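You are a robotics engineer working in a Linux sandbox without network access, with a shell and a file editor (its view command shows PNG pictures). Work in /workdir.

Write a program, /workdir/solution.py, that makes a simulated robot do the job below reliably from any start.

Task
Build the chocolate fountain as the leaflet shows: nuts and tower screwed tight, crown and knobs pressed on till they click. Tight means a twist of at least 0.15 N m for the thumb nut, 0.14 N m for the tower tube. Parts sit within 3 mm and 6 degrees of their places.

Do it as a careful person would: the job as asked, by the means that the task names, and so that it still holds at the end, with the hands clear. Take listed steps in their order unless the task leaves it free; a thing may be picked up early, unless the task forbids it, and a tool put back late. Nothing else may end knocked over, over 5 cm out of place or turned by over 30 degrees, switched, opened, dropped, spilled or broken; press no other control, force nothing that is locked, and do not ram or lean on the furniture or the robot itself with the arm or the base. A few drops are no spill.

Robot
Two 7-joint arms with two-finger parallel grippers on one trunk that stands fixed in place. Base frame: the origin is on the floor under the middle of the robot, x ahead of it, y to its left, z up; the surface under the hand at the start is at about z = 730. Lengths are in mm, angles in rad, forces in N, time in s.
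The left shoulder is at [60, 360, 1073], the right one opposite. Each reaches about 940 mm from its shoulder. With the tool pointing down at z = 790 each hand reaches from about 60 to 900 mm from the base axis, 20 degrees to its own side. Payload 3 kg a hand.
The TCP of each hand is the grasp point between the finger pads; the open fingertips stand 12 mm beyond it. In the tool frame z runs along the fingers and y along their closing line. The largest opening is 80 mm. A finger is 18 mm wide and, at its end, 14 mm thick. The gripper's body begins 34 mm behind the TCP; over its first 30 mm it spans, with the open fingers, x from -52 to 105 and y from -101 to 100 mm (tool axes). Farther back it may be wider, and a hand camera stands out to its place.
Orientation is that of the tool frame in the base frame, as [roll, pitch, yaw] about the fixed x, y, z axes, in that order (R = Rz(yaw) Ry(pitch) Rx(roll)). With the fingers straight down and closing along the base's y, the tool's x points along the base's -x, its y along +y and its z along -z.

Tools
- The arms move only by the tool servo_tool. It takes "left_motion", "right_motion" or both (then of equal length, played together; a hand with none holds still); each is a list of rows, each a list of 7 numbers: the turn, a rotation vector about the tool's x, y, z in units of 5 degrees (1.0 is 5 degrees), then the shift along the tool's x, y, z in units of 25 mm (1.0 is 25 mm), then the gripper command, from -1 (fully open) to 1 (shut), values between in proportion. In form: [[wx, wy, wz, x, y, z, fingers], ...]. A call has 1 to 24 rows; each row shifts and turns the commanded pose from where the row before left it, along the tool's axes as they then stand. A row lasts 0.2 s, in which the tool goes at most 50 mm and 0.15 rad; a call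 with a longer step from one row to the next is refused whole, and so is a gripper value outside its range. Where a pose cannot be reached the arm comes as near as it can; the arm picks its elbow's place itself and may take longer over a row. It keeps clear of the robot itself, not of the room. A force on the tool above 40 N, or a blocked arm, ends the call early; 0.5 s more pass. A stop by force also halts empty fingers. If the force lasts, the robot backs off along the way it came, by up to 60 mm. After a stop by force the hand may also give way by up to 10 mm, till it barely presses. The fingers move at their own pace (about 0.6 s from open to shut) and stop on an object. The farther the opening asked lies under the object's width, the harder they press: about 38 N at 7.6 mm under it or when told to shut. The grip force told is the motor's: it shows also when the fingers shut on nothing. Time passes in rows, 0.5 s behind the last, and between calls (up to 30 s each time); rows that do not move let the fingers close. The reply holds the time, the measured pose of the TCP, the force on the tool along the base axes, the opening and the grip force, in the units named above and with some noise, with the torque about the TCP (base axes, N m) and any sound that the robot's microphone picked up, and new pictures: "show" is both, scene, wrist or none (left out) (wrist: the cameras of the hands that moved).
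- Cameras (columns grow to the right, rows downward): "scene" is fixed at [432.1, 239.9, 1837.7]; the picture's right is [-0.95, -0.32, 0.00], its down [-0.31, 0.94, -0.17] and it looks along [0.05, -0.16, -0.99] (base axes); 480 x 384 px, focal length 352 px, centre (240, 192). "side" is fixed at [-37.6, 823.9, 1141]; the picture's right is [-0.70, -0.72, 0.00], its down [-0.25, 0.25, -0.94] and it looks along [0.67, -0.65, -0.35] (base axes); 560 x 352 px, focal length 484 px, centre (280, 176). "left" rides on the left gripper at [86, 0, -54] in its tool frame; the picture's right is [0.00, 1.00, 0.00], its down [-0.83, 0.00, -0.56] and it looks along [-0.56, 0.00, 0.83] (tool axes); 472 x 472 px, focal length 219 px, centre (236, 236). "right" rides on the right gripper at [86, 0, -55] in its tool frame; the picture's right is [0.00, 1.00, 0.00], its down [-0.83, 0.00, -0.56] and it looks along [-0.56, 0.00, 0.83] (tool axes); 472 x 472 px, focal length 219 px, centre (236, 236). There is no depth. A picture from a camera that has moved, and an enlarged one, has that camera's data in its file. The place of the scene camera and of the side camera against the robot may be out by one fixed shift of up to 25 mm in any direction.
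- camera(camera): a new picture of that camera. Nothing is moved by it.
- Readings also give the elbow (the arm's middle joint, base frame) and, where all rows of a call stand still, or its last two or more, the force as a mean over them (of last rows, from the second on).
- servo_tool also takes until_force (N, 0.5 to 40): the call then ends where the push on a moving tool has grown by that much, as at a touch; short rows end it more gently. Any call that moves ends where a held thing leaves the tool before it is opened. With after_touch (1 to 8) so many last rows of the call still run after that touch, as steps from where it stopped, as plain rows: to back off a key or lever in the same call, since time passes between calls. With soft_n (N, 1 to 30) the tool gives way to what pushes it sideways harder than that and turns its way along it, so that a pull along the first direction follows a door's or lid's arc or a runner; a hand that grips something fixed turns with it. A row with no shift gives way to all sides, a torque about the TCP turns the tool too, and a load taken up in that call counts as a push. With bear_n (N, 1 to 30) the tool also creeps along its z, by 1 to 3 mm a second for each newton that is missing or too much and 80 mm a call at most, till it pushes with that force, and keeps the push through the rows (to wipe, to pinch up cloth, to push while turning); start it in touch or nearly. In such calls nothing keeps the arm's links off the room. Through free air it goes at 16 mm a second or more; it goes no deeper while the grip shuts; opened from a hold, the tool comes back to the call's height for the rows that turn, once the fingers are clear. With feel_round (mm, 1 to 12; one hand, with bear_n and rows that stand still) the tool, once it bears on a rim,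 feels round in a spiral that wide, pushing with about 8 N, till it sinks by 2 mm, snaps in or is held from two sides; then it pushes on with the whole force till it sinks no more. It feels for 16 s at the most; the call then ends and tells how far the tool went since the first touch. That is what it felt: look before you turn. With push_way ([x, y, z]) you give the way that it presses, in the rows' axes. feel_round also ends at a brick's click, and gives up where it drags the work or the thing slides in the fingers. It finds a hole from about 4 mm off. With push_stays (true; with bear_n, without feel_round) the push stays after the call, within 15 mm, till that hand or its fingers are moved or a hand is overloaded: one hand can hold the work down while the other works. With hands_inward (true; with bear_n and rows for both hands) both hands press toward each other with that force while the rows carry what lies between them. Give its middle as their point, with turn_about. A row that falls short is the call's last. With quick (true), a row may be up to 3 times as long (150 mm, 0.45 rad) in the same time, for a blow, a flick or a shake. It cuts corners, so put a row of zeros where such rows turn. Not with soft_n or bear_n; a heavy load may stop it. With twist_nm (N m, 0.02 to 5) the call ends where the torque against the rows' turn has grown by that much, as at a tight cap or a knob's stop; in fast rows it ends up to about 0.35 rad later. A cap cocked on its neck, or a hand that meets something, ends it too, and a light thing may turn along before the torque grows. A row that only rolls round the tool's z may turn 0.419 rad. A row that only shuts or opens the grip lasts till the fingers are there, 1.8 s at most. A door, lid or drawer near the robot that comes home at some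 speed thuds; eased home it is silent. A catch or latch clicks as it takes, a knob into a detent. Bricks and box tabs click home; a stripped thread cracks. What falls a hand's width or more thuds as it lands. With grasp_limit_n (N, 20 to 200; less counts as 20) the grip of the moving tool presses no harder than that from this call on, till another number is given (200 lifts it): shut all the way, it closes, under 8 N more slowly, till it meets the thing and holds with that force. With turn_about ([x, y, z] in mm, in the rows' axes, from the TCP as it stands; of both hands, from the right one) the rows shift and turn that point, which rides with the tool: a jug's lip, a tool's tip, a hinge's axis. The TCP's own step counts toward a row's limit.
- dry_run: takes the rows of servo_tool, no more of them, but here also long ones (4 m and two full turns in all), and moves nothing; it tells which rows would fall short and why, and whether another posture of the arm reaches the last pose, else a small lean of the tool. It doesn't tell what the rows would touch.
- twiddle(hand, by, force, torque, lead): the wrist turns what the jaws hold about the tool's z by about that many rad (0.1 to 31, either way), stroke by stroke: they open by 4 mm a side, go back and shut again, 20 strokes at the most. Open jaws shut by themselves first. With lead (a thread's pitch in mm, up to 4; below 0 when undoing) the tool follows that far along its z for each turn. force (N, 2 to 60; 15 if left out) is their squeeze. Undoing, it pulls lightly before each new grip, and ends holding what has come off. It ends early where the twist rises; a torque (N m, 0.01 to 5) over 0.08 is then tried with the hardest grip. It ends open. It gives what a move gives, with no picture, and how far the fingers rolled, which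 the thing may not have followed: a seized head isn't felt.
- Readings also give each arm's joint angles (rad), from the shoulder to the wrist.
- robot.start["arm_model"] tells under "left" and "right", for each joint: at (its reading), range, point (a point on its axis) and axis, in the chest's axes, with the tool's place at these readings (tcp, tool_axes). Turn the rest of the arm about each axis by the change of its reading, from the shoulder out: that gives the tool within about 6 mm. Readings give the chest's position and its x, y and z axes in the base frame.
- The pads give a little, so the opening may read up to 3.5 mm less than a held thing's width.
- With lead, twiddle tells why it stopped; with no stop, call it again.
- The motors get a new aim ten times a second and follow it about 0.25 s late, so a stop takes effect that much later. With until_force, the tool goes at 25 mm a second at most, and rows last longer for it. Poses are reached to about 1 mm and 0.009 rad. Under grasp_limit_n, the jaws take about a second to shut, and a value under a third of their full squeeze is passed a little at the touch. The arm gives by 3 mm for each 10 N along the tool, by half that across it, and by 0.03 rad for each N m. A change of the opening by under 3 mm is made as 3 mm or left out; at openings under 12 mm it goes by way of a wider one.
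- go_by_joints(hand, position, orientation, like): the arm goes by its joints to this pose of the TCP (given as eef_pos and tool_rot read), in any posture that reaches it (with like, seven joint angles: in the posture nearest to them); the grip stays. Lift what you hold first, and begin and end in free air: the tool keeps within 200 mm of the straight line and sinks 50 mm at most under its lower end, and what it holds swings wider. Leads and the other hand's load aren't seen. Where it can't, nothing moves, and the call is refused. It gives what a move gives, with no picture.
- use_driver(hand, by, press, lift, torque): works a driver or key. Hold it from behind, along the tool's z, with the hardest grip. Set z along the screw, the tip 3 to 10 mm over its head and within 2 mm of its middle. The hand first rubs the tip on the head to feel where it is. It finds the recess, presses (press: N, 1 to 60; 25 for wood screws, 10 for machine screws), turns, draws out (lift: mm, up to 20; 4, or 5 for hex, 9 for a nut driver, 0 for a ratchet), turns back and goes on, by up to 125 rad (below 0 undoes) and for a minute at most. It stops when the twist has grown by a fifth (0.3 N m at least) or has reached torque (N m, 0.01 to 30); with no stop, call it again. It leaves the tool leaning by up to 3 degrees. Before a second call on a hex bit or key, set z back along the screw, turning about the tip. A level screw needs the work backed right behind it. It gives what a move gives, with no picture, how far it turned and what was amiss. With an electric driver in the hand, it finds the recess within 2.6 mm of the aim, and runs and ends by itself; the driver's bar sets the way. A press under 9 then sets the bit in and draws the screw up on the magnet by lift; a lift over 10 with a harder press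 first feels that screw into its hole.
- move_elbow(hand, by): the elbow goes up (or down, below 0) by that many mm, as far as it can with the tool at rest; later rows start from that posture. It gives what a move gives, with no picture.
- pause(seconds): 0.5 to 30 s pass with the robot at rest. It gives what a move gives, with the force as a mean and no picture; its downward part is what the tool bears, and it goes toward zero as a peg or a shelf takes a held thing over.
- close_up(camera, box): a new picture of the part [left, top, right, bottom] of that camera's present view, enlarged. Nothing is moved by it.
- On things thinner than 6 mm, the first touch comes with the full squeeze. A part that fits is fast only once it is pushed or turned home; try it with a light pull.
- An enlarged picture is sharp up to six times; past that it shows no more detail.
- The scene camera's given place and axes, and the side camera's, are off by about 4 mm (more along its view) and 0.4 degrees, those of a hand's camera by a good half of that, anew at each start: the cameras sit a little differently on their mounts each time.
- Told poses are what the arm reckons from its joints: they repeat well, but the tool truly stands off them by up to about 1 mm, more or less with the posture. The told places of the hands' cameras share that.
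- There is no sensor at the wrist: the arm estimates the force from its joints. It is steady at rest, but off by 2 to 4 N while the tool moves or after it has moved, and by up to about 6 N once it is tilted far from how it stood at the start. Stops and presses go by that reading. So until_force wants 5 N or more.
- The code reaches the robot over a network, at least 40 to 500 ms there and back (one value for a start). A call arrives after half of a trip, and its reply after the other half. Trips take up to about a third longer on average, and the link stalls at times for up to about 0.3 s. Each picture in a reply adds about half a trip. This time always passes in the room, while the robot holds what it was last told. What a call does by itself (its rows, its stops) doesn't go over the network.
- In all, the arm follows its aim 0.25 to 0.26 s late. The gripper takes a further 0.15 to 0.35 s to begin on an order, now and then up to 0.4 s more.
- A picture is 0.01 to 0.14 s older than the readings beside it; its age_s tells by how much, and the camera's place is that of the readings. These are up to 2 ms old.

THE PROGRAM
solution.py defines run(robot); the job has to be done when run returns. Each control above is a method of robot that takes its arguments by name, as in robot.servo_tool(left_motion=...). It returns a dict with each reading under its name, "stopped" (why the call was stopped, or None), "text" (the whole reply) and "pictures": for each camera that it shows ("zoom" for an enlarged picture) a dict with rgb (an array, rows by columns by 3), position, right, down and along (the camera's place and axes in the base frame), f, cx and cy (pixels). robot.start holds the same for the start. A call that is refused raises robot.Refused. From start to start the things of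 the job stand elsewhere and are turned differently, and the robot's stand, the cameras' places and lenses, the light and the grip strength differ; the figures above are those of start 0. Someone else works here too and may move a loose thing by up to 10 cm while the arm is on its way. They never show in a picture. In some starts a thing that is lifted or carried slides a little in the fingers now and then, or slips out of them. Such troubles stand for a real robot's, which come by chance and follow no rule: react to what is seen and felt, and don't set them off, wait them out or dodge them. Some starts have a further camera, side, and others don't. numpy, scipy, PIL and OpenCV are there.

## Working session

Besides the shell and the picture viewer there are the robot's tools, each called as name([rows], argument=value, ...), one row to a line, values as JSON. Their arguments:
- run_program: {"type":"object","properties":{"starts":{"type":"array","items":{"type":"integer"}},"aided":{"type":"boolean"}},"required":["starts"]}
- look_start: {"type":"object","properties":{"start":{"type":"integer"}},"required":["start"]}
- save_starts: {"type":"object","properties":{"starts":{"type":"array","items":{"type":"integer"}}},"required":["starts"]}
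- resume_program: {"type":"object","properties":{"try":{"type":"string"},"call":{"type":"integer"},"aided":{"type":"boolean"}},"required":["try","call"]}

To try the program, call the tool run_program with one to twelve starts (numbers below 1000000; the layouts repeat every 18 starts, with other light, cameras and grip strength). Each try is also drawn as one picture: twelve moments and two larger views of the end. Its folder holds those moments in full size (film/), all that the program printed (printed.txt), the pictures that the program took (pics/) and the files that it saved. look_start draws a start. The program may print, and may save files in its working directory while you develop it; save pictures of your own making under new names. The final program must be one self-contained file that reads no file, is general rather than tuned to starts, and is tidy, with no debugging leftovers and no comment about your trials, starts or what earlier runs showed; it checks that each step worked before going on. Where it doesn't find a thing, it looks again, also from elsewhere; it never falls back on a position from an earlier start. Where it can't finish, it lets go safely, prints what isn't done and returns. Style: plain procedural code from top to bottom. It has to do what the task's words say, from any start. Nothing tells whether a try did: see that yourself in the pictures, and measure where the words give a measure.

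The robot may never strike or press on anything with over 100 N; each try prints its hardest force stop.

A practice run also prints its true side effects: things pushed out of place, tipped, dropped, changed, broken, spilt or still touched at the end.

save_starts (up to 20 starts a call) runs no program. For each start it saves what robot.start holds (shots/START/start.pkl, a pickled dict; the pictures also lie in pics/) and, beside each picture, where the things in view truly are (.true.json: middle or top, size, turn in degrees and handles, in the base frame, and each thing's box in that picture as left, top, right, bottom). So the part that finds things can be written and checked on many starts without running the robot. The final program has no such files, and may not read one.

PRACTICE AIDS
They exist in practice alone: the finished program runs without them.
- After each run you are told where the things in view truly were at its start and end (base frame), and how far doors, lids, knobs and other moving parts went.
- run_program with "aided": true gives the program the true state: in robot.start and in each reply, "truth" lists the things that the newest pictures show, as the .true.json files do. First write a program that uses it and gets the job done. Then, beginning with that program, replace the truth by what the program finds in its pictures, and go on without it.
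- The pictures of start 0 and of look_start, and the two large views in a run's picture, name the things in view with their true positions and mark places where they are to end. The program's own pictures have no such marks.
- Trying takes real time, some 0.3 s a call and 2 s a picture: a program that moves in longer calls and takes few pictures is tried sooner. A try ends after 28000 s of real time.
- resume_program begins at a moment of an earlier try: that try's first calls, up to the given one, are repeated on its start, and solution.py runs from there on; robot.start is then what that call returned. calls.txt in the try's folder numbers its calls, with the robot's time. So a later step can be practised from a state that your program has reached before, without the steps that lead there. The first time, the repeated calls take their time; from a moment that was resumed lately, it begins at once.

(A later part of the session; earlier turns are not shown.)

```bash
cd /workdir; cat src/50_handle*
```

```text
# ---------------------------------------------------------------- taking parts and putting them down

def calibrate(hand):
    """Measure how the hand's camera really sits, from four views of one hub."""
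    make_way_for(hand)
    plans, posts = [], all_posts()
    stations = ((0, 0, 0, 170), (-1.45, 0, 0, 55), (0, 70, 45, 55), (1.45, 0, 0, 55))
    for thing in THINGS:
        if thing["kind"].endswith(("tier", "foot", "sleeve", "crown")):
            top = thing["at"] + UP * height_of(thing["kind"])
            middle = bearing(top - SHOULDER[hand]) + 0.5 * WRIST_MIDDLE[hand]
            for extra in (0, 30, 60):
                poses = [(top - facing(middle + yaw) @ (side, across, up + extra), facing(middle + yaw))
                         for yaw, side, across, up in stations]
                if all(in_reach(hand, *each) and clearance(hand, *each, 80, posts) > 15 for each in poses):
                    cost = 3 * extra + abs(apart(top, SHOULDER[hand]) - 550) + 200 * (thing["kind"] == "sleeve")
                    plans.append((cost + 300 * sum(apart(top, at) < 20 for _, at, _ in FAILED), thing, top, poses))
    if not plans:
        raise Trouble(f"the {hand} camera has nothing to be measured on")
    _, thing, top, poses = min(plans, key=lambda plan: plan[0])
    hub, views = outline([(radius, 0) for radius, _ in PARTS[thing["kind"]]["rings"][:2]]), []
    for each in poses:
        travel(hand, *each)
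        camera = look(hand, hub[0] + top, 14)
        seen, _, share = locate(camera, hub, top, np.eye(3), (12, 12, 6, 0, 0, 0))
        views.append((camera, seen))
        if share < 0.5 or solve_mount(hand, views, top[2]) > 3.5:
            MOUNT[hand] = np.zeros(6)
            FAILED.append((thing["kind"], top, np.eye(3)))
            raise Trouble(f"the {hand} camera could not be measured")
        top = np.append(seen[:2], top[2])


def tip_depth(lean):
    """How far under the TCP the fingertips reach when the tool leans so about their closing line."""
    return 12 * np.cos(lean) + 9 * abs(np.sin(lean))


def grasps(thing):
    """Ways to grip a part: the tool's place and axes, what speaks against them, and if they serve for fitting it."""
    kind, at, axes = thing["kind"], thing["at"], thing["axes"]
    height = PARTS[kind]["grip"][0]
    yaws, leans = np.radians(np.arange(0, 360, 15)), (0.0, -0.3, 0.3, -0.55, 0.55, -0.78, 0.78, -1.0, 1.0)
    if kind == "basin":
        for yaw, side in itertools.product(yaws, (-1, 1)):
            out, tilt = side * facing(yaw)[:, 1], turn(lean_of(axes[:, 2]))
            yield at + tilt @ (84.1 * out + height * UP), tilt @ facing(yaw, 0.3 * np.cross(UP, out)), 0.0, True
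    elif is_upright(axes):
        for yaw, lean, higher in itertools.product(yaws, leans, (0, 4) if kind.endswith(("knob", "nut")) else (0,)):
            tool = facing(yaw, lean_of(axes[:, 2])) @ turn((0, lean, 0))
            over = axes[:, 2] * (height + tip_depth(lean) - 12 + higher)
            back = 7 * (abs(lean) > 0.7) * tool[:, 2] * (1, 1, 0)
            yield at + over - back, tool, 25 * abs(lean) + 1.5 * higher, not higher and abs(lean) < 0.4
    elif kind in LONG:
        rolls = ((0, 0), (0, 6), (-0.17, 3), (0.17, 3), (-0.12, 6), (0.12, 6), (-0.33, 6), (0.33, 6))
        rolls += ((-0.33, 10.5), (0.33, 10.5)) * (kind == "auger")
        levels = 58, 22, 76, 94, 104, 114, 10, height_of(kind) - 5
        for z, way, lean, (roll, higher) in itertools.product(levels, (1, -1), leans, rolls):
            along = axes[:, 2] * way
            across = np.cross(UP, along) / np.hypot(*along[:2])
            tool = np.column_stack([-along, across, np.cross(across, along)]) @ turn((roll, 0, 0))
            cost = 25 * abs(lean) + 25 * abs(roll) + higher + abs(z - 58) / 15
            fits = z in (22, 58) and (way, lean) == (1, 0)
            yield at + axes[:, 2] * z - higher * tool[:, 2], tool @ turn((0, lean, 0)), cost, fits
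    elif is_lying(axes):
        head, middle, floor = height_of(kind) - 6, height_of(kind) / 2, rims_at(thing)[:, 2].min()
        holds = (head, 0), (head, np.pi), (5, 0), (5, np.pi), (middle, np.pi / 2), (middle, -np.pi / 2)
        for (z, way), lean, higher in itertools.product(holds, (0.9, 0.78, 0.0, 0.3, -0.3, 0.55), (0, 4)):
            there = at + axes[:, 2] * z
            there[2] = max(there[2], floor + tip_depth(lean) + 1.5) + higher
            rights_it = (z, way) == (head, 0) and lean > 0.7
            cost = 20 - 20 * lean if rights_it else 50 + 25 * abs(lean) + 6 * (z != head)
            yield there, facing(bearing(axes[:, 2]) + way) @ turn((0, lean, 0)), cost + 2 * higher, False
    elif kind == "foot":
        for arm, way in itertools.product(STUDS @ axes.T / STUD_CIRCLE, (0, np.pi)):
            yield at + 6 * arm - 6 * UP, facing(bearing(arm) + way), 0.0, True
    else:
        for yaw, lean in itertools.product(yaws, leans[:5]):
            yield at + UP * (tip_depth(lean) - 12), facing(yaw) @ turn((0, lean, 0)), 25 * abs(lean), lean == 0


def opening_for(kind):
    return PARTS[kind]["grip"][1] + (19 if kind == "basin" else 12)


def is_end_to_end(held):
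    return bool(abs(held["axes"][1, 2]) > 0.7)


def opening_round(held):
    """How far the fingers open to take or leave a part that lies so between them."""
    kind, level = held["kind"], -held["at"] @ held["axes"][:, 2]
    if is_end_to_end(held):
        return height_of(kind) + 14
    radii = [radius for radius, low, high in PARTS[kind]["drums"] if low - 9 < level < high + 9]
    return round(2 * max(radii)) + 12 if radii and "holes" not in PARTS[kind] else opening_for(kind)


def grip_on(thing, at, axes):
    """A part's pose in the frame of a tool that stands so."""
    return {"kind": thing["kind"], "at": (thing["at"] - at) @ axes, "axes": axes.T @ thing["axes"]}


def tool_for(held, at, axes):
    """The tool's pose that gives a held part this pose."""
    tool = axes @ held["axes"].T
    return at - tool @ held["at"], tool


def held_pose(hand):
    at, axes = pose(hand)
    return at + axes @ HELD[hand]["at"], axes @ HELD[hand]["axes"]


def strain(hand, at, axes):
    """How much turning, stretching and reaching across a pose asks of the arm."""
    yaw = lean_and_yaw(hand, at, axes)[1]
    middle = bearing(at - SHOULDER[hand]) + WRIST_MIDDLE[hand]
    stretch = max(np.linalg.norm(wrist_of(hand, at, axes)) - 660, 0) / 25
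    across = max(-at[1] * np.sign(SHOULDER[hand][1]) - 200, 0) / 8
    return 0.4 * (yaw - middle) ** 2 + 0.8 * abs(yaw - lean_and_yaw(hand, *pose(hand))[1]) + stretch + across


def open_grasps(thing, hands, posts, doubt=2.0):
    """The grips of a part that are in reach and clear but for so many mm, each with its hand and the room round it."""
    inside = in_basin(thing)
    for (at, axes, cost, fits), hand in itertools.product(grasps(thing), hands):
        if in_reach(hand, at, axes) and in_reach(hand, at + 45 * UP, axes) and (axes[2, 2] < -0.85 or not inside):
            opening = opening_round(grip_on(thing, at, axes))
            room = clearance(hand, at, axes, opening, posts)
            if room > -doubt and tip_height(at, axes, opening) > 0:
                yield hand, at, axes, cost, fits and not inside, room


def choose_grasp(thing, hands, suits, doubt):
    """The best hand and pose for gripping a part, and whether suits() accepts that grip; if not, it is a makeshift."""
    options = []
    for hand, at, axes, cost, fits, room in open_grasps(thing, hands, all_posts(thing), doubt):
        failed = sum(kind == thing["kind"] and np.linalg.norm(at - there) < 20 and np.trace(axes.T @ turned) > 2.8
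                     for kind, there, turned in FAILED)
        merit = min(room, 14) + 4 * min(room, 5) + 6 * min(room, 1.5) - cost - strain(hand, at, axes) - 12 * failed
        options.append((merit, hand, at, axes, fits))
    options.sort(key=lambda option: -option[0])
    for direct in (True, False):
        for merit, hand, at, axes, fits in options:
            if not direct or fits and merit > options[0][0] - 18 and suits(hand, grip_on(thing, at, axes)):
                make_way_for(hand)
                if arm_follows(hand, [(at + 45 * UP, axes), (at, axes)]):
                    return hand, at, axes, direct
    MISTAKEN.append((thing["kind"], thing["at"]))
    raise Trouble(f"no hand can get at the {thing['kind']}")


def inspect(hand, thing, axes):
    """Look at a loose part from close above, and note where exactly it is and how it rests."""
    kind, inside = thing["kind"], in_basin(thing)
    long_way = kind in LONG and is_lying(thing["axes"])
    JAWS[hand] = 80.0
    if not is_upright(thing["axes"]) and kind not in LONG:
        axes = facing(lean_and_yaw(hand, thing["at"], axes)[1])
    go_to_see(hand, rims_at(thing), axes, 35 + min(radius_of(kind) + 50 * long_way, 70))
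    for reach in (14.0, 7.0, 2.0) if long_way else (14.0, 2.0):
        shape = shape_of(kind, eye_of(hand), thing["at"], thing["axes"])
        camera = look(hand, placed(shape, thing["at"], thing["axes"])[0], reach + 4)
        rise = 0.3 + reach / 2 * (long_way or inside)
        if long_way:
            at, axes, share = find_either_way(camera, kind, thing["at"], thing["axes"], reach, rise)
        elif kind in FALLEN and kind not in LONG and reach > 2 and not inside:
            at, axes, share = find_fallen(camera, kind, np.append(middle_of(thing)[:2], TABLE), reach, rise)
        else:
            at, axes, share = find_part(camera, kind, thing["at"], thing["axes"], reach, rise)
        if share < (0.3 if kind in LONG or inside or not is_upright(axes) else 0.45):
            MISTAKEN.append((kind, thing["at"]))
            FALLEN.add(kind)
            raise Trouble(f"the {kind} is not where it was seen")
        thing.update(at=at, axes=axes)


def gripping(hand):
    return NOW[hand + "_opening"] > 0.8 and NOW[hand + "_grip_force"] > 0.7


def check_grip(hand):
    if not gripping(hand):
        raise Trouble(f"the {HELD[hand]['kind']} has slipped out of the fingers")


def shut_on(hand, kind):
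    """Shut the fingers on a part. A soft one is only dented; if it is squashed or loose, they shut anew."""
    opening = PARTS[kind].get("shut", 0)
    set_jaws(hand, opening)
    for _ in range(5 if opening else 0):
        play(hand, still(hand, 3))
        if gripping(hand) and NOW[hand + "_opening"] > opening - 1.2:
            break
        set_jaws(hand, opening_for(kind))
        set_jaws(hand, opening)


def grip(hand, thing, at, axes):
    """Feel the way to the pose in which the fingers take a part, and shut them on it."""
    kind = thing["kind"]
    if feel_toward(hand, at, 9, 6.0, 2.5) > 3:
        raise Trouble(f"the fingers met something on their way to the {kind}")
    settle(hand, at, axes, 0.7)
    shut_on(hand, kind)
    held, widths = grip_on(thing, at, axes), [PARTS[kind]["grip"][1]]
    if not is_upright(thing["axes"]):
        widths += [2 * radius for radius, _, _ in PARTS[kind]["drums"]] + [height_of(kind) + 2] * is_end_to_end(held)
    if not gripping(hand) or not any(-4.5 < NOW[hand + "_opening"] - width < 3 for width in widths):
        set_jaws(hand, opening_round(held))
        raise Trouble(f"the {kind} is not properly between the fingers")
    HELD[hand] = grip_on(thing, *pose(hand))
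    HELD[hand]["at"][1] = held["at"][1]


def pick_up(hand, thing, at, axes):
    kind = thing["kind"]
    above = np.append(at[:2], rims_at(thing)[:, 2].max() + 24)
    JAWS[hand] = opening_round(grip_on(thing, at, axes))
    travel(hand, above, axes)
    settle(hand, above, axes, 1.2)
    FAILED.append((kind, at, axes))
    grip(hand, thing, at, axes)
    THINGS[:] = [other for other in THINGS if other is not thing]
    stopped = glide(hand, at + UP * (45 if kind == "auger" else 40), step=15.0)["stopped"]
    check_grip(hand)
    if stopped:
        raise Trouble(f"the {kind} could not be lifted")
    FAILED.pop()


def check_hold(hand):
    """Look at the held part, and note it if it has slid or turned in the fingers."""
    check_grip(hand)
    kind, (tool, tool_axes), (at, axes) = HELD[hand]["kind"], pose(hand), held_pose(hand)
    eye = eye_of(hand)
    camera = look(hand, placed(shape_of(kind, eye, at, axes), at, axes)[0], 10)
    across = tool_axes[:, 1] @ axes
    squash = np.outer(across, across) * (1 - NOW[hand + "_opening"] / PARTS[kind]["grip"][1]) * ("shut" in PARTS[kind])
    tight, wide = (1.5, 0.8, 0.6, 0.02, 0.04, 0.03), (7, 2, 7, 0.1, 0.2, 0.2)
    guesses = [(0, tight, 0.0), (0, wide, 0.08)] + [(tilt, wide, 0.15) for tilt in (-0.35, 0.35, -0.7, 0.7)]
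    best = 0.3
    for tilt, reach, doubt in guesses:
        if tilt and best > 0.5:
            break
        swing = turn(tilt * tool_axes[:, 1])
        guess = tool + swing @ (at - tool), swing @ axes
        shape = placed(shape_of(kind, eye, *guess), 0, np.eye(3) - squash)
        there, turned, share = locate(camera, shape, *guess, reach, tool_axes, tool)
        if share - doubt > best:
            best = share - doubt
            HELD[hand] = grip_on({"kind": kind, "at": there, "axes": turned}, tool, tool_axes)


def let_go(hand, rise):
    set_jaws(hand, NOW[hand + "_opening"] + 11)
    HELD.pop(hand, None)
    if rise:
        glide(hand, pose(hand)[0] + UP * rise, step=20.0)


def lower(hand, height, force=7.0, step=2.0, slack=5.0):
    """Lower the held part to this height, or till it meets something. Returns how far short of the height it is."""
    return feel_toward(hand, pose(hand)[0] + UP * (height - held_pose(hand)[0][2]), force, step, slack)


def best_rest(held):
    """The turn in which to put a held part down: upright if its grip allows, else on its head, else on its side."""
    if is_end_to_end(held):
        return facing(0) @ held["axes"]
    kind, axis = held["kind"], held["axes"][:, 2]
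    slant, slack = np.arctan2(-axis[0], -axis[2]), 0.1 if kind in ("thumb nut", *LONG) else 0.35
    options = []
    for tilt, side in itertools.product((0.0, *RESTS.get(kind, ())), (1, -1)):
        due = wrapped(side * tilt - slant)
        lean = np.clip(due, -0.58, 1.02)
        options.append((max(abs(due - lean), slack), round(np.sin(tilt), 2), lean))
    lean = min(options)[2]
    tilted, axes = turn((0, slant + lean, 0)), facing(0) @ turn((0, lean, 0)) @ held["axes"]
    return tilted @ turn(-lean_of(axes[:, 2] @ tilted)) @ tilted.T @ axes


def set_down(hand):
    """Put the held part on a free place on the table where both hands can get at it."""
    held, posts, options = HELD[hand], np.vstack([all_posts(), all_posts(later=len(STEPS))]), []
    kind, level = held["kind"], best_rest(held)
    size = max(radius_of(kind), height_of(kind) / 2)
    for x, y in itertools.product(range(420, 760, 20), range(-260, 420, 20)):
        spot = np.array([x, y, TABLE])
        room = (np.hypot(posts[:, 0] - x, posts[:, 1] - y) - posts[:, 2]).min() - size
        far = max(apart(spot, SHOULDER[each]) for each in HANDS)
        options.append((min(room, 45) - max(far - 740, 0) / 2 - apart(spot, pose(hand)[0]) / 60, spot))
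    for _, spot in sorted(options, key=lambda option: -option[0])[:60]:
        things = [resting(kind, spin(yaw) @ level, spot) for yaw in np.radians(np.arange(0, 360, 15))]
        for thing in sorted(things, key=lambda thing: strain(hand, *tool_for(held, thing["at"], thing["axes"]))):
            at, axes = tool_for(held, thing["at"], thing["axes"])
            short = max(1.5 - tip_height(at, axes, NOW[hand + "_opening"]), 0)
            if (not in_reach(hand, at, axes)
                    or clearance(hand, at + (short + 5) * UP, axes, opening_round(held), posts, load_of(hand)) < 6):
                continue
            retaken = not is_lying(level) or any(
                (fits if kind in LONG else cost < 20) and in_reach(each, there, turned)
                and clearance(each, there + 5 * UP, turned, opening_for(kind), posts) > 6
                for there, turned, cost, fits in grasps(thing) for each in HANDS)
            if retaken and arm_follows(hand, [(at + 40 * UP, axes), (at, axes)]):
                travel(hand, at + (short + 10) * UP, axes)
                check_grip(hand)
                lower(hand, thing["at"][2] + (short or -3))
                let_go(hand, 45.0)
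                FOUNTAIN.pop("left at", None)
                THINGS.append(dict(thing, score=1.0))
                return THINGS[-1]
    raise Trouble(f"there is no free place for the {kind}")


def take(thing, suits):
    """Look at a part and pick it up. Returns the hand, and whether the grip is one that suits()."""
    hand, at, axes, _ = choose_grasp(thing, HANDS, suits, 10.0)
    inspect(hand, thing, axes)
    hand, at, axes, direct = choose_grasp(thing, [hand], suits, 2.0 + 4 * mistakes_about(thing))
    pick_up(hand, thing, at, axes)
    return hand, direct


def fetch(kind, suits):
    """Pick up a part in a grip that suits(); if there is none where it is, move it first. Returns the hand."""
    things = [thing for thing in THINGS if thing["kind"] == kind]
    if not things:
        raise Trouble(f"the {kind} was not found")
    thing = max(things, key=lambda each: (in_basin(each), 100 * best_room(each) - apart(each["at"], (400, 0))))
    if FOUNTAIN["on"] and not in_basin(thing) and best_room(thing) < 0:
        make_room_for(thing)
    for _ in range(6):
        hand, direct = take(thing, suits)
        if direct:
            return hand
        if in_basin(thing):
            check_hold(hand)
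        thing = set_down(hand)
    raise Trouble(f"the {kind} could not be taken in a useful grip")


def room_among(thing, posts):
    """How much room, from -2 to 8 mm, these posts leave to grip a part."""
    best = -2.0
    for *_, room in open_grasps(thing, HANDS, posts):
        best = max(best, room)
        if best > 8:
            return 8.0
    return best


def best_room(thing, *without, later=0):
    """How much room there is to grip a part now or so many steps later."""
    return room_among(thing, all_posts(thing, *without, later=later))


def make_room_for(thing):
    """If that frees a part behind the fountain, take the basin by its rim and draw the fountain a little away.

    The arm gives under the pull, so a second stroke makes up what the first falls short."""
    basin = {"kind": "basin", "at": on_base(STEPS[0][1]), "axes": FOUNTAIN["axes"]}
    loose, own, plans = loose_posts(thing), np.array(fountain_posts(FOUNTAIN["on"])), []
    grips = list(open_grasps(basin, HANDS, np.vstack([loose, fountain_posts(FOUNTAIN["on"][1:])]), -3.0))
    for way in bearing(FOUNTAIN["home"] - middle_of(thing)) + np.linspace(-1, 1, 5):
        shift = FOUNTAIN["home"] + LEEWAY * heading(way) - FOUNTAIN["at"]
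        moved = own + (*shift[:2], 0, 0)
        room = room_among(thing, np.vstack([loose, moved]))
        if room > best_room(thing) + 1 and least_gap(moved[:, :3] * (1, 1, 0), moved[:, 2:3], loose) > 3:
            for hand, at, axes, *_ in grips:
                askew = abs(wrapped(bearing(at - basin["at"]) - bearing(shift)))
                if askew < 0.6 and clearance(hand, at + shift, axes, opening_for("basin"), loose) > 3:
                    plans.append((2 * room - 5 * askew - strain(hand, at, axes), hand, at, axes, shift))
    if plans:
        _, hand, at, axes, shift = max(plans, key=lambda plan: plan[0])
        make_way_for(hand)
        JAWS[hand] = opening_for("basin")
        travel(hand, at + 35 * UP, axes)
        grip(hand, basin, at, axes)
        for _ in range(2):
            glide(hand, at + shift, step=3.0, until_force=30)
        FOUNTAIN["at"] = FOUNTAIN["at"] + (pose(hand)[0] - at) * (1, 1, 0)
        let_go(hand, 40.0)
        if not take_aim(hand, *steps_left()[0][:2], plumb(hand)):
            raise Trouble("the fountain is not where it was drawn to")


def move_cornered_parts():
    """Move parts into the open that could hardly be got at once the fountain has grown, or what blocks them."""
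    turns = {kind: later for later, (kind, _, _) in enumerate(steps_left())}
    for thing in list(THINGS):
        later = turns[thing["kind"]]
        then = best_room(thing, later=later)
        if then < 7 and best_room(thing) > then + 0.5:
            set_down(take(thing, lambda hand, held: False)[0])
        elif then < 2:
            near = [other for other in THINGS if other is not thing and apart(middle_of(other), middle_of(thing)) < 130]
            for other in near:
                if min(best_room(thing, other, later=later), best_room(other)) > 4:
                    set_down(take(other, lambda hand, held: False)[0])
                    break


def pass_over(giver):
    """Let the other hand take by its top a part that is held by its middle or its bottom. Returns that hand."""
    taker, kind, posts = other_than(giver), HELD[giver]["kind"], all_posts()
    side, end_on = np.sign(SHOULDER[taker][1]), is_upright(HELD[giver]["axes"])
    lean = side * np.array([np.pi / (2 if end_on else 4), 0, 0])
    giving, taking = facing(side * np.pi / 2, lean), facing(0 if end_on else -side * np.pi / 2, -lean)
    for height in np.arange(170.0, 400.0, 10.0):
        end = np.array([480.0, 0.0, TABLE + height])
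        there = end - giving @ (HELD[giver]["at"] + HELD[giver]["axes"][:, 2] * height_of(kind))
        rooms = clearance(giver, there, giving, 50, posts, load_of(giver)), clearance(taker, end, taking, 80, posts)
        if min(rooms) > 30:
            break
    travel(giver, there, giving)
    check_hold(giver)
    at, axes = held_pose(giver)
    JAWS[taker] = opening_for(kind) + 12
    travel(taker, at + axes[:, 2] * (height_of(kind) + 30), taking)
    shape = shape_of(kind, eye_of(taker), at, axes)
    camera = look(taker, placed(shape, at, axes)[0], 8)
    at, axes, share = locate(camera, shape, at, axes, (5, 5, 2, 0.05, 0.05, 0.05), axes)
    if share < 0.3:
        raise Trouble(f"the {kind} was not seen in the other hand")
    taking = taking @ turn(lean_of(-axes[:, 2] @ taking))
    end = at + axes[:, 2] * PARTS[kind]["grip"][0]
    settle(taker, end + axes[:, 2] * 30, taking, 1.0)
    grip(taker, {"kind": kind, "at": at, "axes": axes}, end, taking)
    set_jaws(giver, NOW[giver + "_opening"] + 24)
    del HELD[giver]
    glide(giver, pose(giver)[0] - 70 * giving[:, 2], step=25.0)
    park(giver)
    return taker
```

```bash
cd /workdir; cat src/60_build*
```

```text
# ---------------------------------------------------------------- fitting parts to the fountain

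def marks_for(kind, place):
    """What to aim by when fitting a part: an outline in the base's frame."""
    fitted = dict(FOUNTAIN["on"])
    if kind.endswith("knob"):
        printed_ring = placed(outline([(16.4, 24), (14.25, 24)]), 0, np.diag([1, 1.11, 1]))
        return placed(joined(printed_ring, outline([(2, 35)])), place * (1, 1, 0), np.eye(3))
    if "tube" in fitted:
        return outline([(radius, z + fitted["tube"][2]) for radius, z in PARTS["tube"]["rings"]])
    if kind == "tube":
        return outline([(radius, z + fitted["foot"][2]) for radius, z in PARTS["foot"]["rings"]])
    free = [stud for stud in STUDS if all(apart(stud, there) > 5 for _, there in FOUNTAIN["on"])]
    return outline([(6, 62), (1.5, 75)] + [(1.7, 69.5, x, y) for x, y, _ in free], 0.6)


def onto_studs(camera, at, axes):
    """The base's axes, turned till its studs fall on what is grey on its red top."""
    shafts = np.array([stud + z * UP for stud in STUDS for z in (53, 57, 61)])
    yaws = np.arange(-0.9, 0.9, 0.01)
    reds = np.array([tints_at(camera, shafts @ (axes @ spin(yaw)).T + at)[:, 0].mean() for yaw in yaws])
    return axes @ spin(yaws[np.argmax(np.convolve(reds, [1] * 9 + [-2] * 9 + [1] * 9, "valid")) + 13])


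def take_aim(hand, kind, place, axes):
    """Look at the fountain from above the place, with the tool turned so, and note where exactly it stands.

    Tells if it was seen."""
    marks = marks_for(kind, place)
    swivel = (0.06 if kind == "basin" else 0.025) * (np.ptp(marks[0][:, :2], axis=0).max() > 45)
    for up, yaw in ((45, 0), (80, 0.5), (60, -0.6)):
        go_to_see(hand, on_base(marks[0]), spin(yaw) @ axes, up)
        camera = look(hand, on_base(marks[0]), 14)
        fits = [locate(camera, marks, FOUNTAIN["at"], FOUNTAIN["axes"], (3 * k, 3 * k, 0.3, 0, 0, swivel * k))
                for k in (1, 4)]
        at, base_axes, share = fits[fits[1][2] > fits[0][2] + 0.1]
        if kind == "basin":
            at, base_axes, share = locate(camera, marks, at, onto_studs(camera, at, base_axes), (2, 2, 0.3, 0, 0, 0.07))
        if share > 0.35:
            FOUNTAIN.update(at=np.append(at[:2], TABLE), axes=base_axes)
            return True
    return False


def seatings(hand, held, place, mouth, margin):
    """Ways to bring a held part to its place: their merit, its turn on the base, and the height to let it go at."""
    kind, posts = held["kind"], all_posts(hollow=np.hypot(*place[:2]) < 80)
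    for yaw in np.radians(np.arange(0, 360, 120 if "holes" in PARTS[kind] else 15)):
        at, axes = tool_for(held, on_base(place), FOUNTAIN["axes"] @ spin(yaw))
        if not in_reach(hand, at + UP * (mouth + 12 - place[2]), axes, 0.1 * margin):
            continue
        for rise in np.arange(0, mouth - place[2] - 12, 3.0) if kind.endswith(("tier", "sleeve")) else [0.0]:
            room = clearance(hand, at + UP * rise, axes, opening_for(kind), posts)
            if room > (2.5 if rise else margin) and in_reach(hand, at + UP * rise, axes, 0.1 * margin):
                yield min(room, 12) * (rise == 0) - rise / 3 - strain(hand, at, axes), spin(yaw), place[2] + rise
                break


def bring(hand, kind, place, mouth):
    """Carry the held part to just above where it first meets the fountain. Returns the height to lower it to."""
    ways = list(seatings(hand, HELD[hand], place, mouth, 0.5))
    if not ways:
        raise Trouble(f"the {kind} cannot be brought to its place")
    _, turned, lowest = max(ways, key=lambda way: way[0])
    if not take_aim(hand, kind, place, tool_for(HELD[hand], on_base(place), FOUNTAIN["axes"] @ turned)[1]):
        raise Trouble(f"the place for the {kind} was not seen")
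    check_hold(hand)
    above = on_base(np.append(place[:2], mouth + 5)), FOUNTAIN["axes"] @ turned
    travel(hand, *tool_for(HELD[hand], *above))
    check_hold(hand)
    settle(hand, *tool_for(HELD[hand], *above))
    return TABLE + lowest


def feel_round(hand):
    play(hand, still(hand, 3), bear_n=8, feel_round=3, push_way=[float(each) for each in -UP @ pose(hand)[1]])


def insert(hand, height):
    """Lower the held part into its place, feeling round for the way in if it stands on a rim."""
    kind = HELD[hand]["kind"]
    if lower(hand, height - (0 if kind.endswith(("tier", "sleeve", "seal")) else 3)) > 6:
        feel_round(hand)
    check_grip(hand)
    if held_pose(hand)[0][2] > height + 4:
        raise Trouble(f"the {kind} does not go into its place")


def screw_home(hand, kind, place, height):
    """Turn a part that stands so high over its place to the end of its thread, and once more after it feels tight.

    If the base slides on the table meanwhile, the hand goes with it."""
    (pitch, length), (level, width), tight = THREADS[kind], PARTS[kind]["grip"], False
    for _ in range(int(length / pitch) + 5):
        settle(hand, on_base(place) + UP * (height + level + 2), plumb(hand))
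        angle = 3.0 + float(height) / pitch * 2 * np.pi if tight else 8.0
        reply = call("twiddle", hand=hand, by=angle, force=30, torque=TIGHT, lead=pitch)
        JAWS[hand] = NOW[hand + "_opening"]
        if JAWS[hand] < width - 5:
            break
        FOUNTAIN["at"] = FOUNTAIN["at"] + (pose(hand)[0] - on_base(place)) * (1, 1, 0)
        if tight:
            break
        height = max(height - pitch * reply.get("fingers rolled", 0.0) / (2 * np.pi), 0.0)
        tight = "twist" in (reply["stopped"] or "") and height < 1.2
    at, axes = pose(hand)
    back = spin(np.clip(wrist_roll(hand), -2, 2) - wrist_roll(hand))
    play(hand, rows_through(hand, [(at + 35 * UP, axes), (at + 35 * UP, back @ axes)], 20.0) + still(hand, 2))
    if not tight:
        raise Trouble(f"the {kind} did not get tight")


def clicked():
    return "snap" in NOW["sounds"] or "click" in NOW["sounds"]


def press_on(hand, height):
    """Push the held part onto its seat, as hard as the grip bears."""
    NOW["sounds"] = ""
    if lower(hand, height - 6, 7, 1.5, 13) > 14:
        feel_round(hand)
    if HELD[hand]["kind"] == "crown" and not clicked():
        lower(hand, height - 6, 15, 1.5, 13)


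def press_home(hand, kind, place):
    """Press on a part's top with the fingertips till it clicks."""
    top = on_base(place) + UP * (height_of(kind) + 12)
    set_jaws(hand, 35 * (kind == "crown"))
    settle(hand, top + 14 * UP, plumb(hand))
    for force in (30, 30, 36):
        if not clicked():
            glide(hand, top - 14 * UP, step=1.5, until_force=force)
    glide(hand, top + 20 * UP)
    set_jaws(hand, opening_for(kind))
    if not clicked():
        raise Trouble(f"the {kind} did not click")


def seat_errors(hand, kind, place, near):
    """Look at a part on the fountain, from up to three poses. Yields how far from its place it is seen."""
    column = [(radius, low + there[2] - place[2], high + there[2] - place[2])
              for name, there in FOUNTAIN["on"] if name in LONG for radius, low, high in PARTS[name]["drums"]]
    slack = 3 if kind == "auger" else 1
    for up, yaw in ((0, 0), (50, 0.7), (70, -1.2))[not near:]:
        if up:
            JAWS[hand] = 80.0
            top = outline(PARTS[kind]["rings"][:1])[0] + place
            go_to_see(hand, on_base(top), spin(yaw) @ plumb(hand), up)
        eye, shape = (eye_of(hand) - on_base(place)) @ FOUNTAIN["axes"], outline(PARTS[kind]["rings"])
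        if kind == "auger":
            shape = turned_outline(eye, [(6.6, 100, 141.5)])
            shape = tuple(array[shape[0][:, 2] > 122] for array in shape)
        elif column and not place[:2].any():
            shape = unhidden(shape, eye, column)
        camera = look(hand, on_base(shape[0] + place), 14)
        at, _, share = locate(camera, shape, on_base(place), FOUNTAIN["axes"], (slack, slack, 10, 0, 0, 0))
        if share > (0.3 if near else 0.45):
            yield at - on_base(place)


def is_seated(kind, error):
    """Whether a part that is seen so far from its place sits there. The auger's top has play in the tube."""
    return np.linalg.norm(error) < (6 if kind == "auger" else 3)


def finish(hand, kind, place, height):
    """Screw or press home a part that stands so high over its place, and see that it sits there."""
    if kind in THREADS:
        screw_home(hand, kind, place, height)
    elif kind in CLICKING and not clicked():
        press_home(hand, kind, place)
    if kind not in THREADS and not any(is_seated(kind, error) for error in seat_errors(hand, kind, place, True)):
        raise Trouble(f"the {kind} does not sit at its place")
    FOUNTAIN["on"].append((kind, place))
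    FOUNTAIN.pop("left at", None)
    NOW["sounds"] = ""


def fit(kind, place, mouth):
    """Do one step of the leaflet."""
    hand = fetch(kind, lambda hand, held: held["axes"][2, 2] > -0.5 or any(seatings(hand, held, place, mouth, 2.5)))
    if HELD[hand]["axes"][2, 2] > -0.5:
        hand = pass_over(hand)
    thread = THREADS[kind][1] if kind in THREADS else 0
    height = bring(hand, kind, place, mouth) + thread
    (press_on if kind in CLICKING else insert)(hand, height)
    let_go(hand, 0 if thread else 35)
    FOUNTAIN["left at"] = on_base(place)
    finish(hand, kind, place, thread)


def colour_share(camera, points, kind, floor):
    """The share of these points that have the part's colour, judged against that of the basin's floor."""
    table = np.median(tints_at(camera, floor), axis=0) - np.mean(METAL, axis=0)
    return PARTS[kind]["colour"] == METAL or (off_colour(tints_at(camera, points) - table, kind) < 0.1).mean()


def is_mounted(thing):
    """Whether this is a part that has been fitted, or a nut that sits on a stud."""
    kind, middle = thing["kind"], middle_of(thing)
    on_stud = kind in THREADS and is_upright(thing["axes"]) and any(apart(stud, middle) < 8 for stud in on_base(STUDS))
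    return on_stud or any(name == kind and apart(on_base(place), middle) < 15 for name, place in FOUNTAIN["on"])


def search_basin(hand, kind):
    """Look for a part that has fallen into the basin, or onto the base. Adds it to THINGS and tells if it was found."""
    spots = itertools.product(range(-66, 67, 3), repeat=2)
    floor = on_base([(x, y, BASIN_FLOOR + 8) for x, y in spots if np.hypot(x, y) < 68])
    for yaw in (0.0, 1.2):
        go_to_see(hand, floor, facing(bearing(FOUNTAIN["at"] - SHOULDER[hand]) + WRIST_MIDDLE[hand] + yaw), 100)
        camera, sightings = look(hand, floor, 25 + radius_of(kind)), []
        for x, y in itertools.product(range(-60, 61, 20), repeat=2):
            spot = on_base((x, y, BASIN_FLOOR + 8))
            around = floor[np.linalg.norm(floor - spot, axis=1) < 15]
            if np.hypot(x, y) < 75 and colour_share(camera, around, kind, floor) > 0.2:
                at, axes, share = find_fallen(camera, kind, spot, 12.0, 10.0)
                thing = {"kind": kind, "at": at, "axes": axes, "score": share}
                body = 0.8 * rims_at(thing) + 0.2 * middle_of(thing)
                credible = mistakes_about(thing) < 2 and colour_share(camera, body, kind, floor) > 0.6
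                if credible and not is_mounted(thing):
                    sightings.append(thing)
        best = max(sightings, key=lambda thing: thing["score"], default=None)
        if best and best["score"] > 0.5 and in_basin(best):
            THINGS[:] = [thing for thing in THINGS if thing["kind"] != kind or not in_basin(thing)] + [best]
            return True
    return False


def take_up_again(kind, place):
    """Go on with a step whose part was let go or lost over the fountain. Tells if the part was found there."""
    hand = min(HANDS, key=lambda hand: apart(on_base(place), SHOULDER[hand]))
    make_way_for(hand)
    JAWS[hand] = 80.0
    if apart(FOUNTAIN["left at"], on_base(place)) < 25 and "holes" not in PARTS[kind]:
        if kind == "thumb nut":
            take_aim(hand, kind, place, plumb(hand))
        for error in seat_errors(hand, kind, place, False):
            if is_seated(kind, error) or np.hypot(*error[:2]) < 3 and kind in (*THREADS, *CLICKING):
                JAWS[hand] = opening_for(kind)
                above = on_base(place) + UP * (PARTS[kind]["grip"][0] + 40)
                travel(hand, above, plumb(hand))
                finish(hand, kind, place, max(error[2], 0))
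                return True
    low = kind in ("basin", "seal", "foot", "thumb nut")
    return low and apart(FOUNTAIN["left at"], FOUNTAIN["at"]) < 130 and search_basin(hand, kind)


# ---------------------------------------------------------------- the job

def begin(robot):
    NOW.update(robot.start, robot=robot, sounds="")
    for hand in HANDS:
        picture, (at, axes) = robot.start["pictures"][hand], pose(hand)
        LENS[hand] = {"at": (np.array(picture["position"]) - at) @ axes, "f": picture["f"],
                      "axes": axes.T @ np.column_stack([picture["right"], picture["down"], picture["along"]]),
                      "centre": np.array([picture["cx"], picture["cy"]], float),
                      "size": np.array(picture["rgb"].shape[1::-1], float)}
        MOUNT[hand], JAWS[hand] = np.zeros(6), 80.0


def clear_hands():
    """Put down what the hands hold, and take them away from the table."""
    for hand in sorted(HANDS, key=lambda hand: hand in HELD):
        for _ in range(3):
            try:
                at, axes = pose(hand)
                if hand in HELD and gripping(hand):
                    glide(hand, *drawn_in(hand, np.append(at[:2], max(at[2] + 20, TABLE + 260)), axes), step=15.0)
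                    check_hold(hand)
                    set_down(hand)
                elif hand in HELD:
                    FOUNTAIN["left at"] = held_pose(hand)[0]
                    FALLEN.add(HELD.pop(hand)["kind"])
                park(hand)
                break
            except (Trouble, NOW["robot"].Refused) as trouble:
                print(trouble)
        if hand in HELD:
            lower(hand, TABLE - 3, step=5.0)
            let_go(hand, 100.0)


def run(robot):
    begin(robot)
    for shift in 3 * [(0, 0, 0), (60, 50, 0), (-30, -60, -30), (90, -20, -40)]:
        try:
            if not ("left at" in FOUNTAIN and take_up_again(*steps_left()[0][:2])):
                survey([kind for kind, _, _ in steps_left()], np.array(shift, float))
            for hand in HANDS:
                if not MOUNT[hand].any():
                    calibrate(hand)
            for step in steps_left():
                if step[0] in ("basin", "thumb nut", "tube", "large tier"):
                    move_cornered_parts()
                fit(*step)
        except (Trouble, robot.Refused) as trouble:
            print(trouble)
        clear_hands()
        if not steps_left():
            print("The fountain is built.")
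            return
    print("Not fitted:", ", ".join(kind for kind, _, _ in steps_left()))
```

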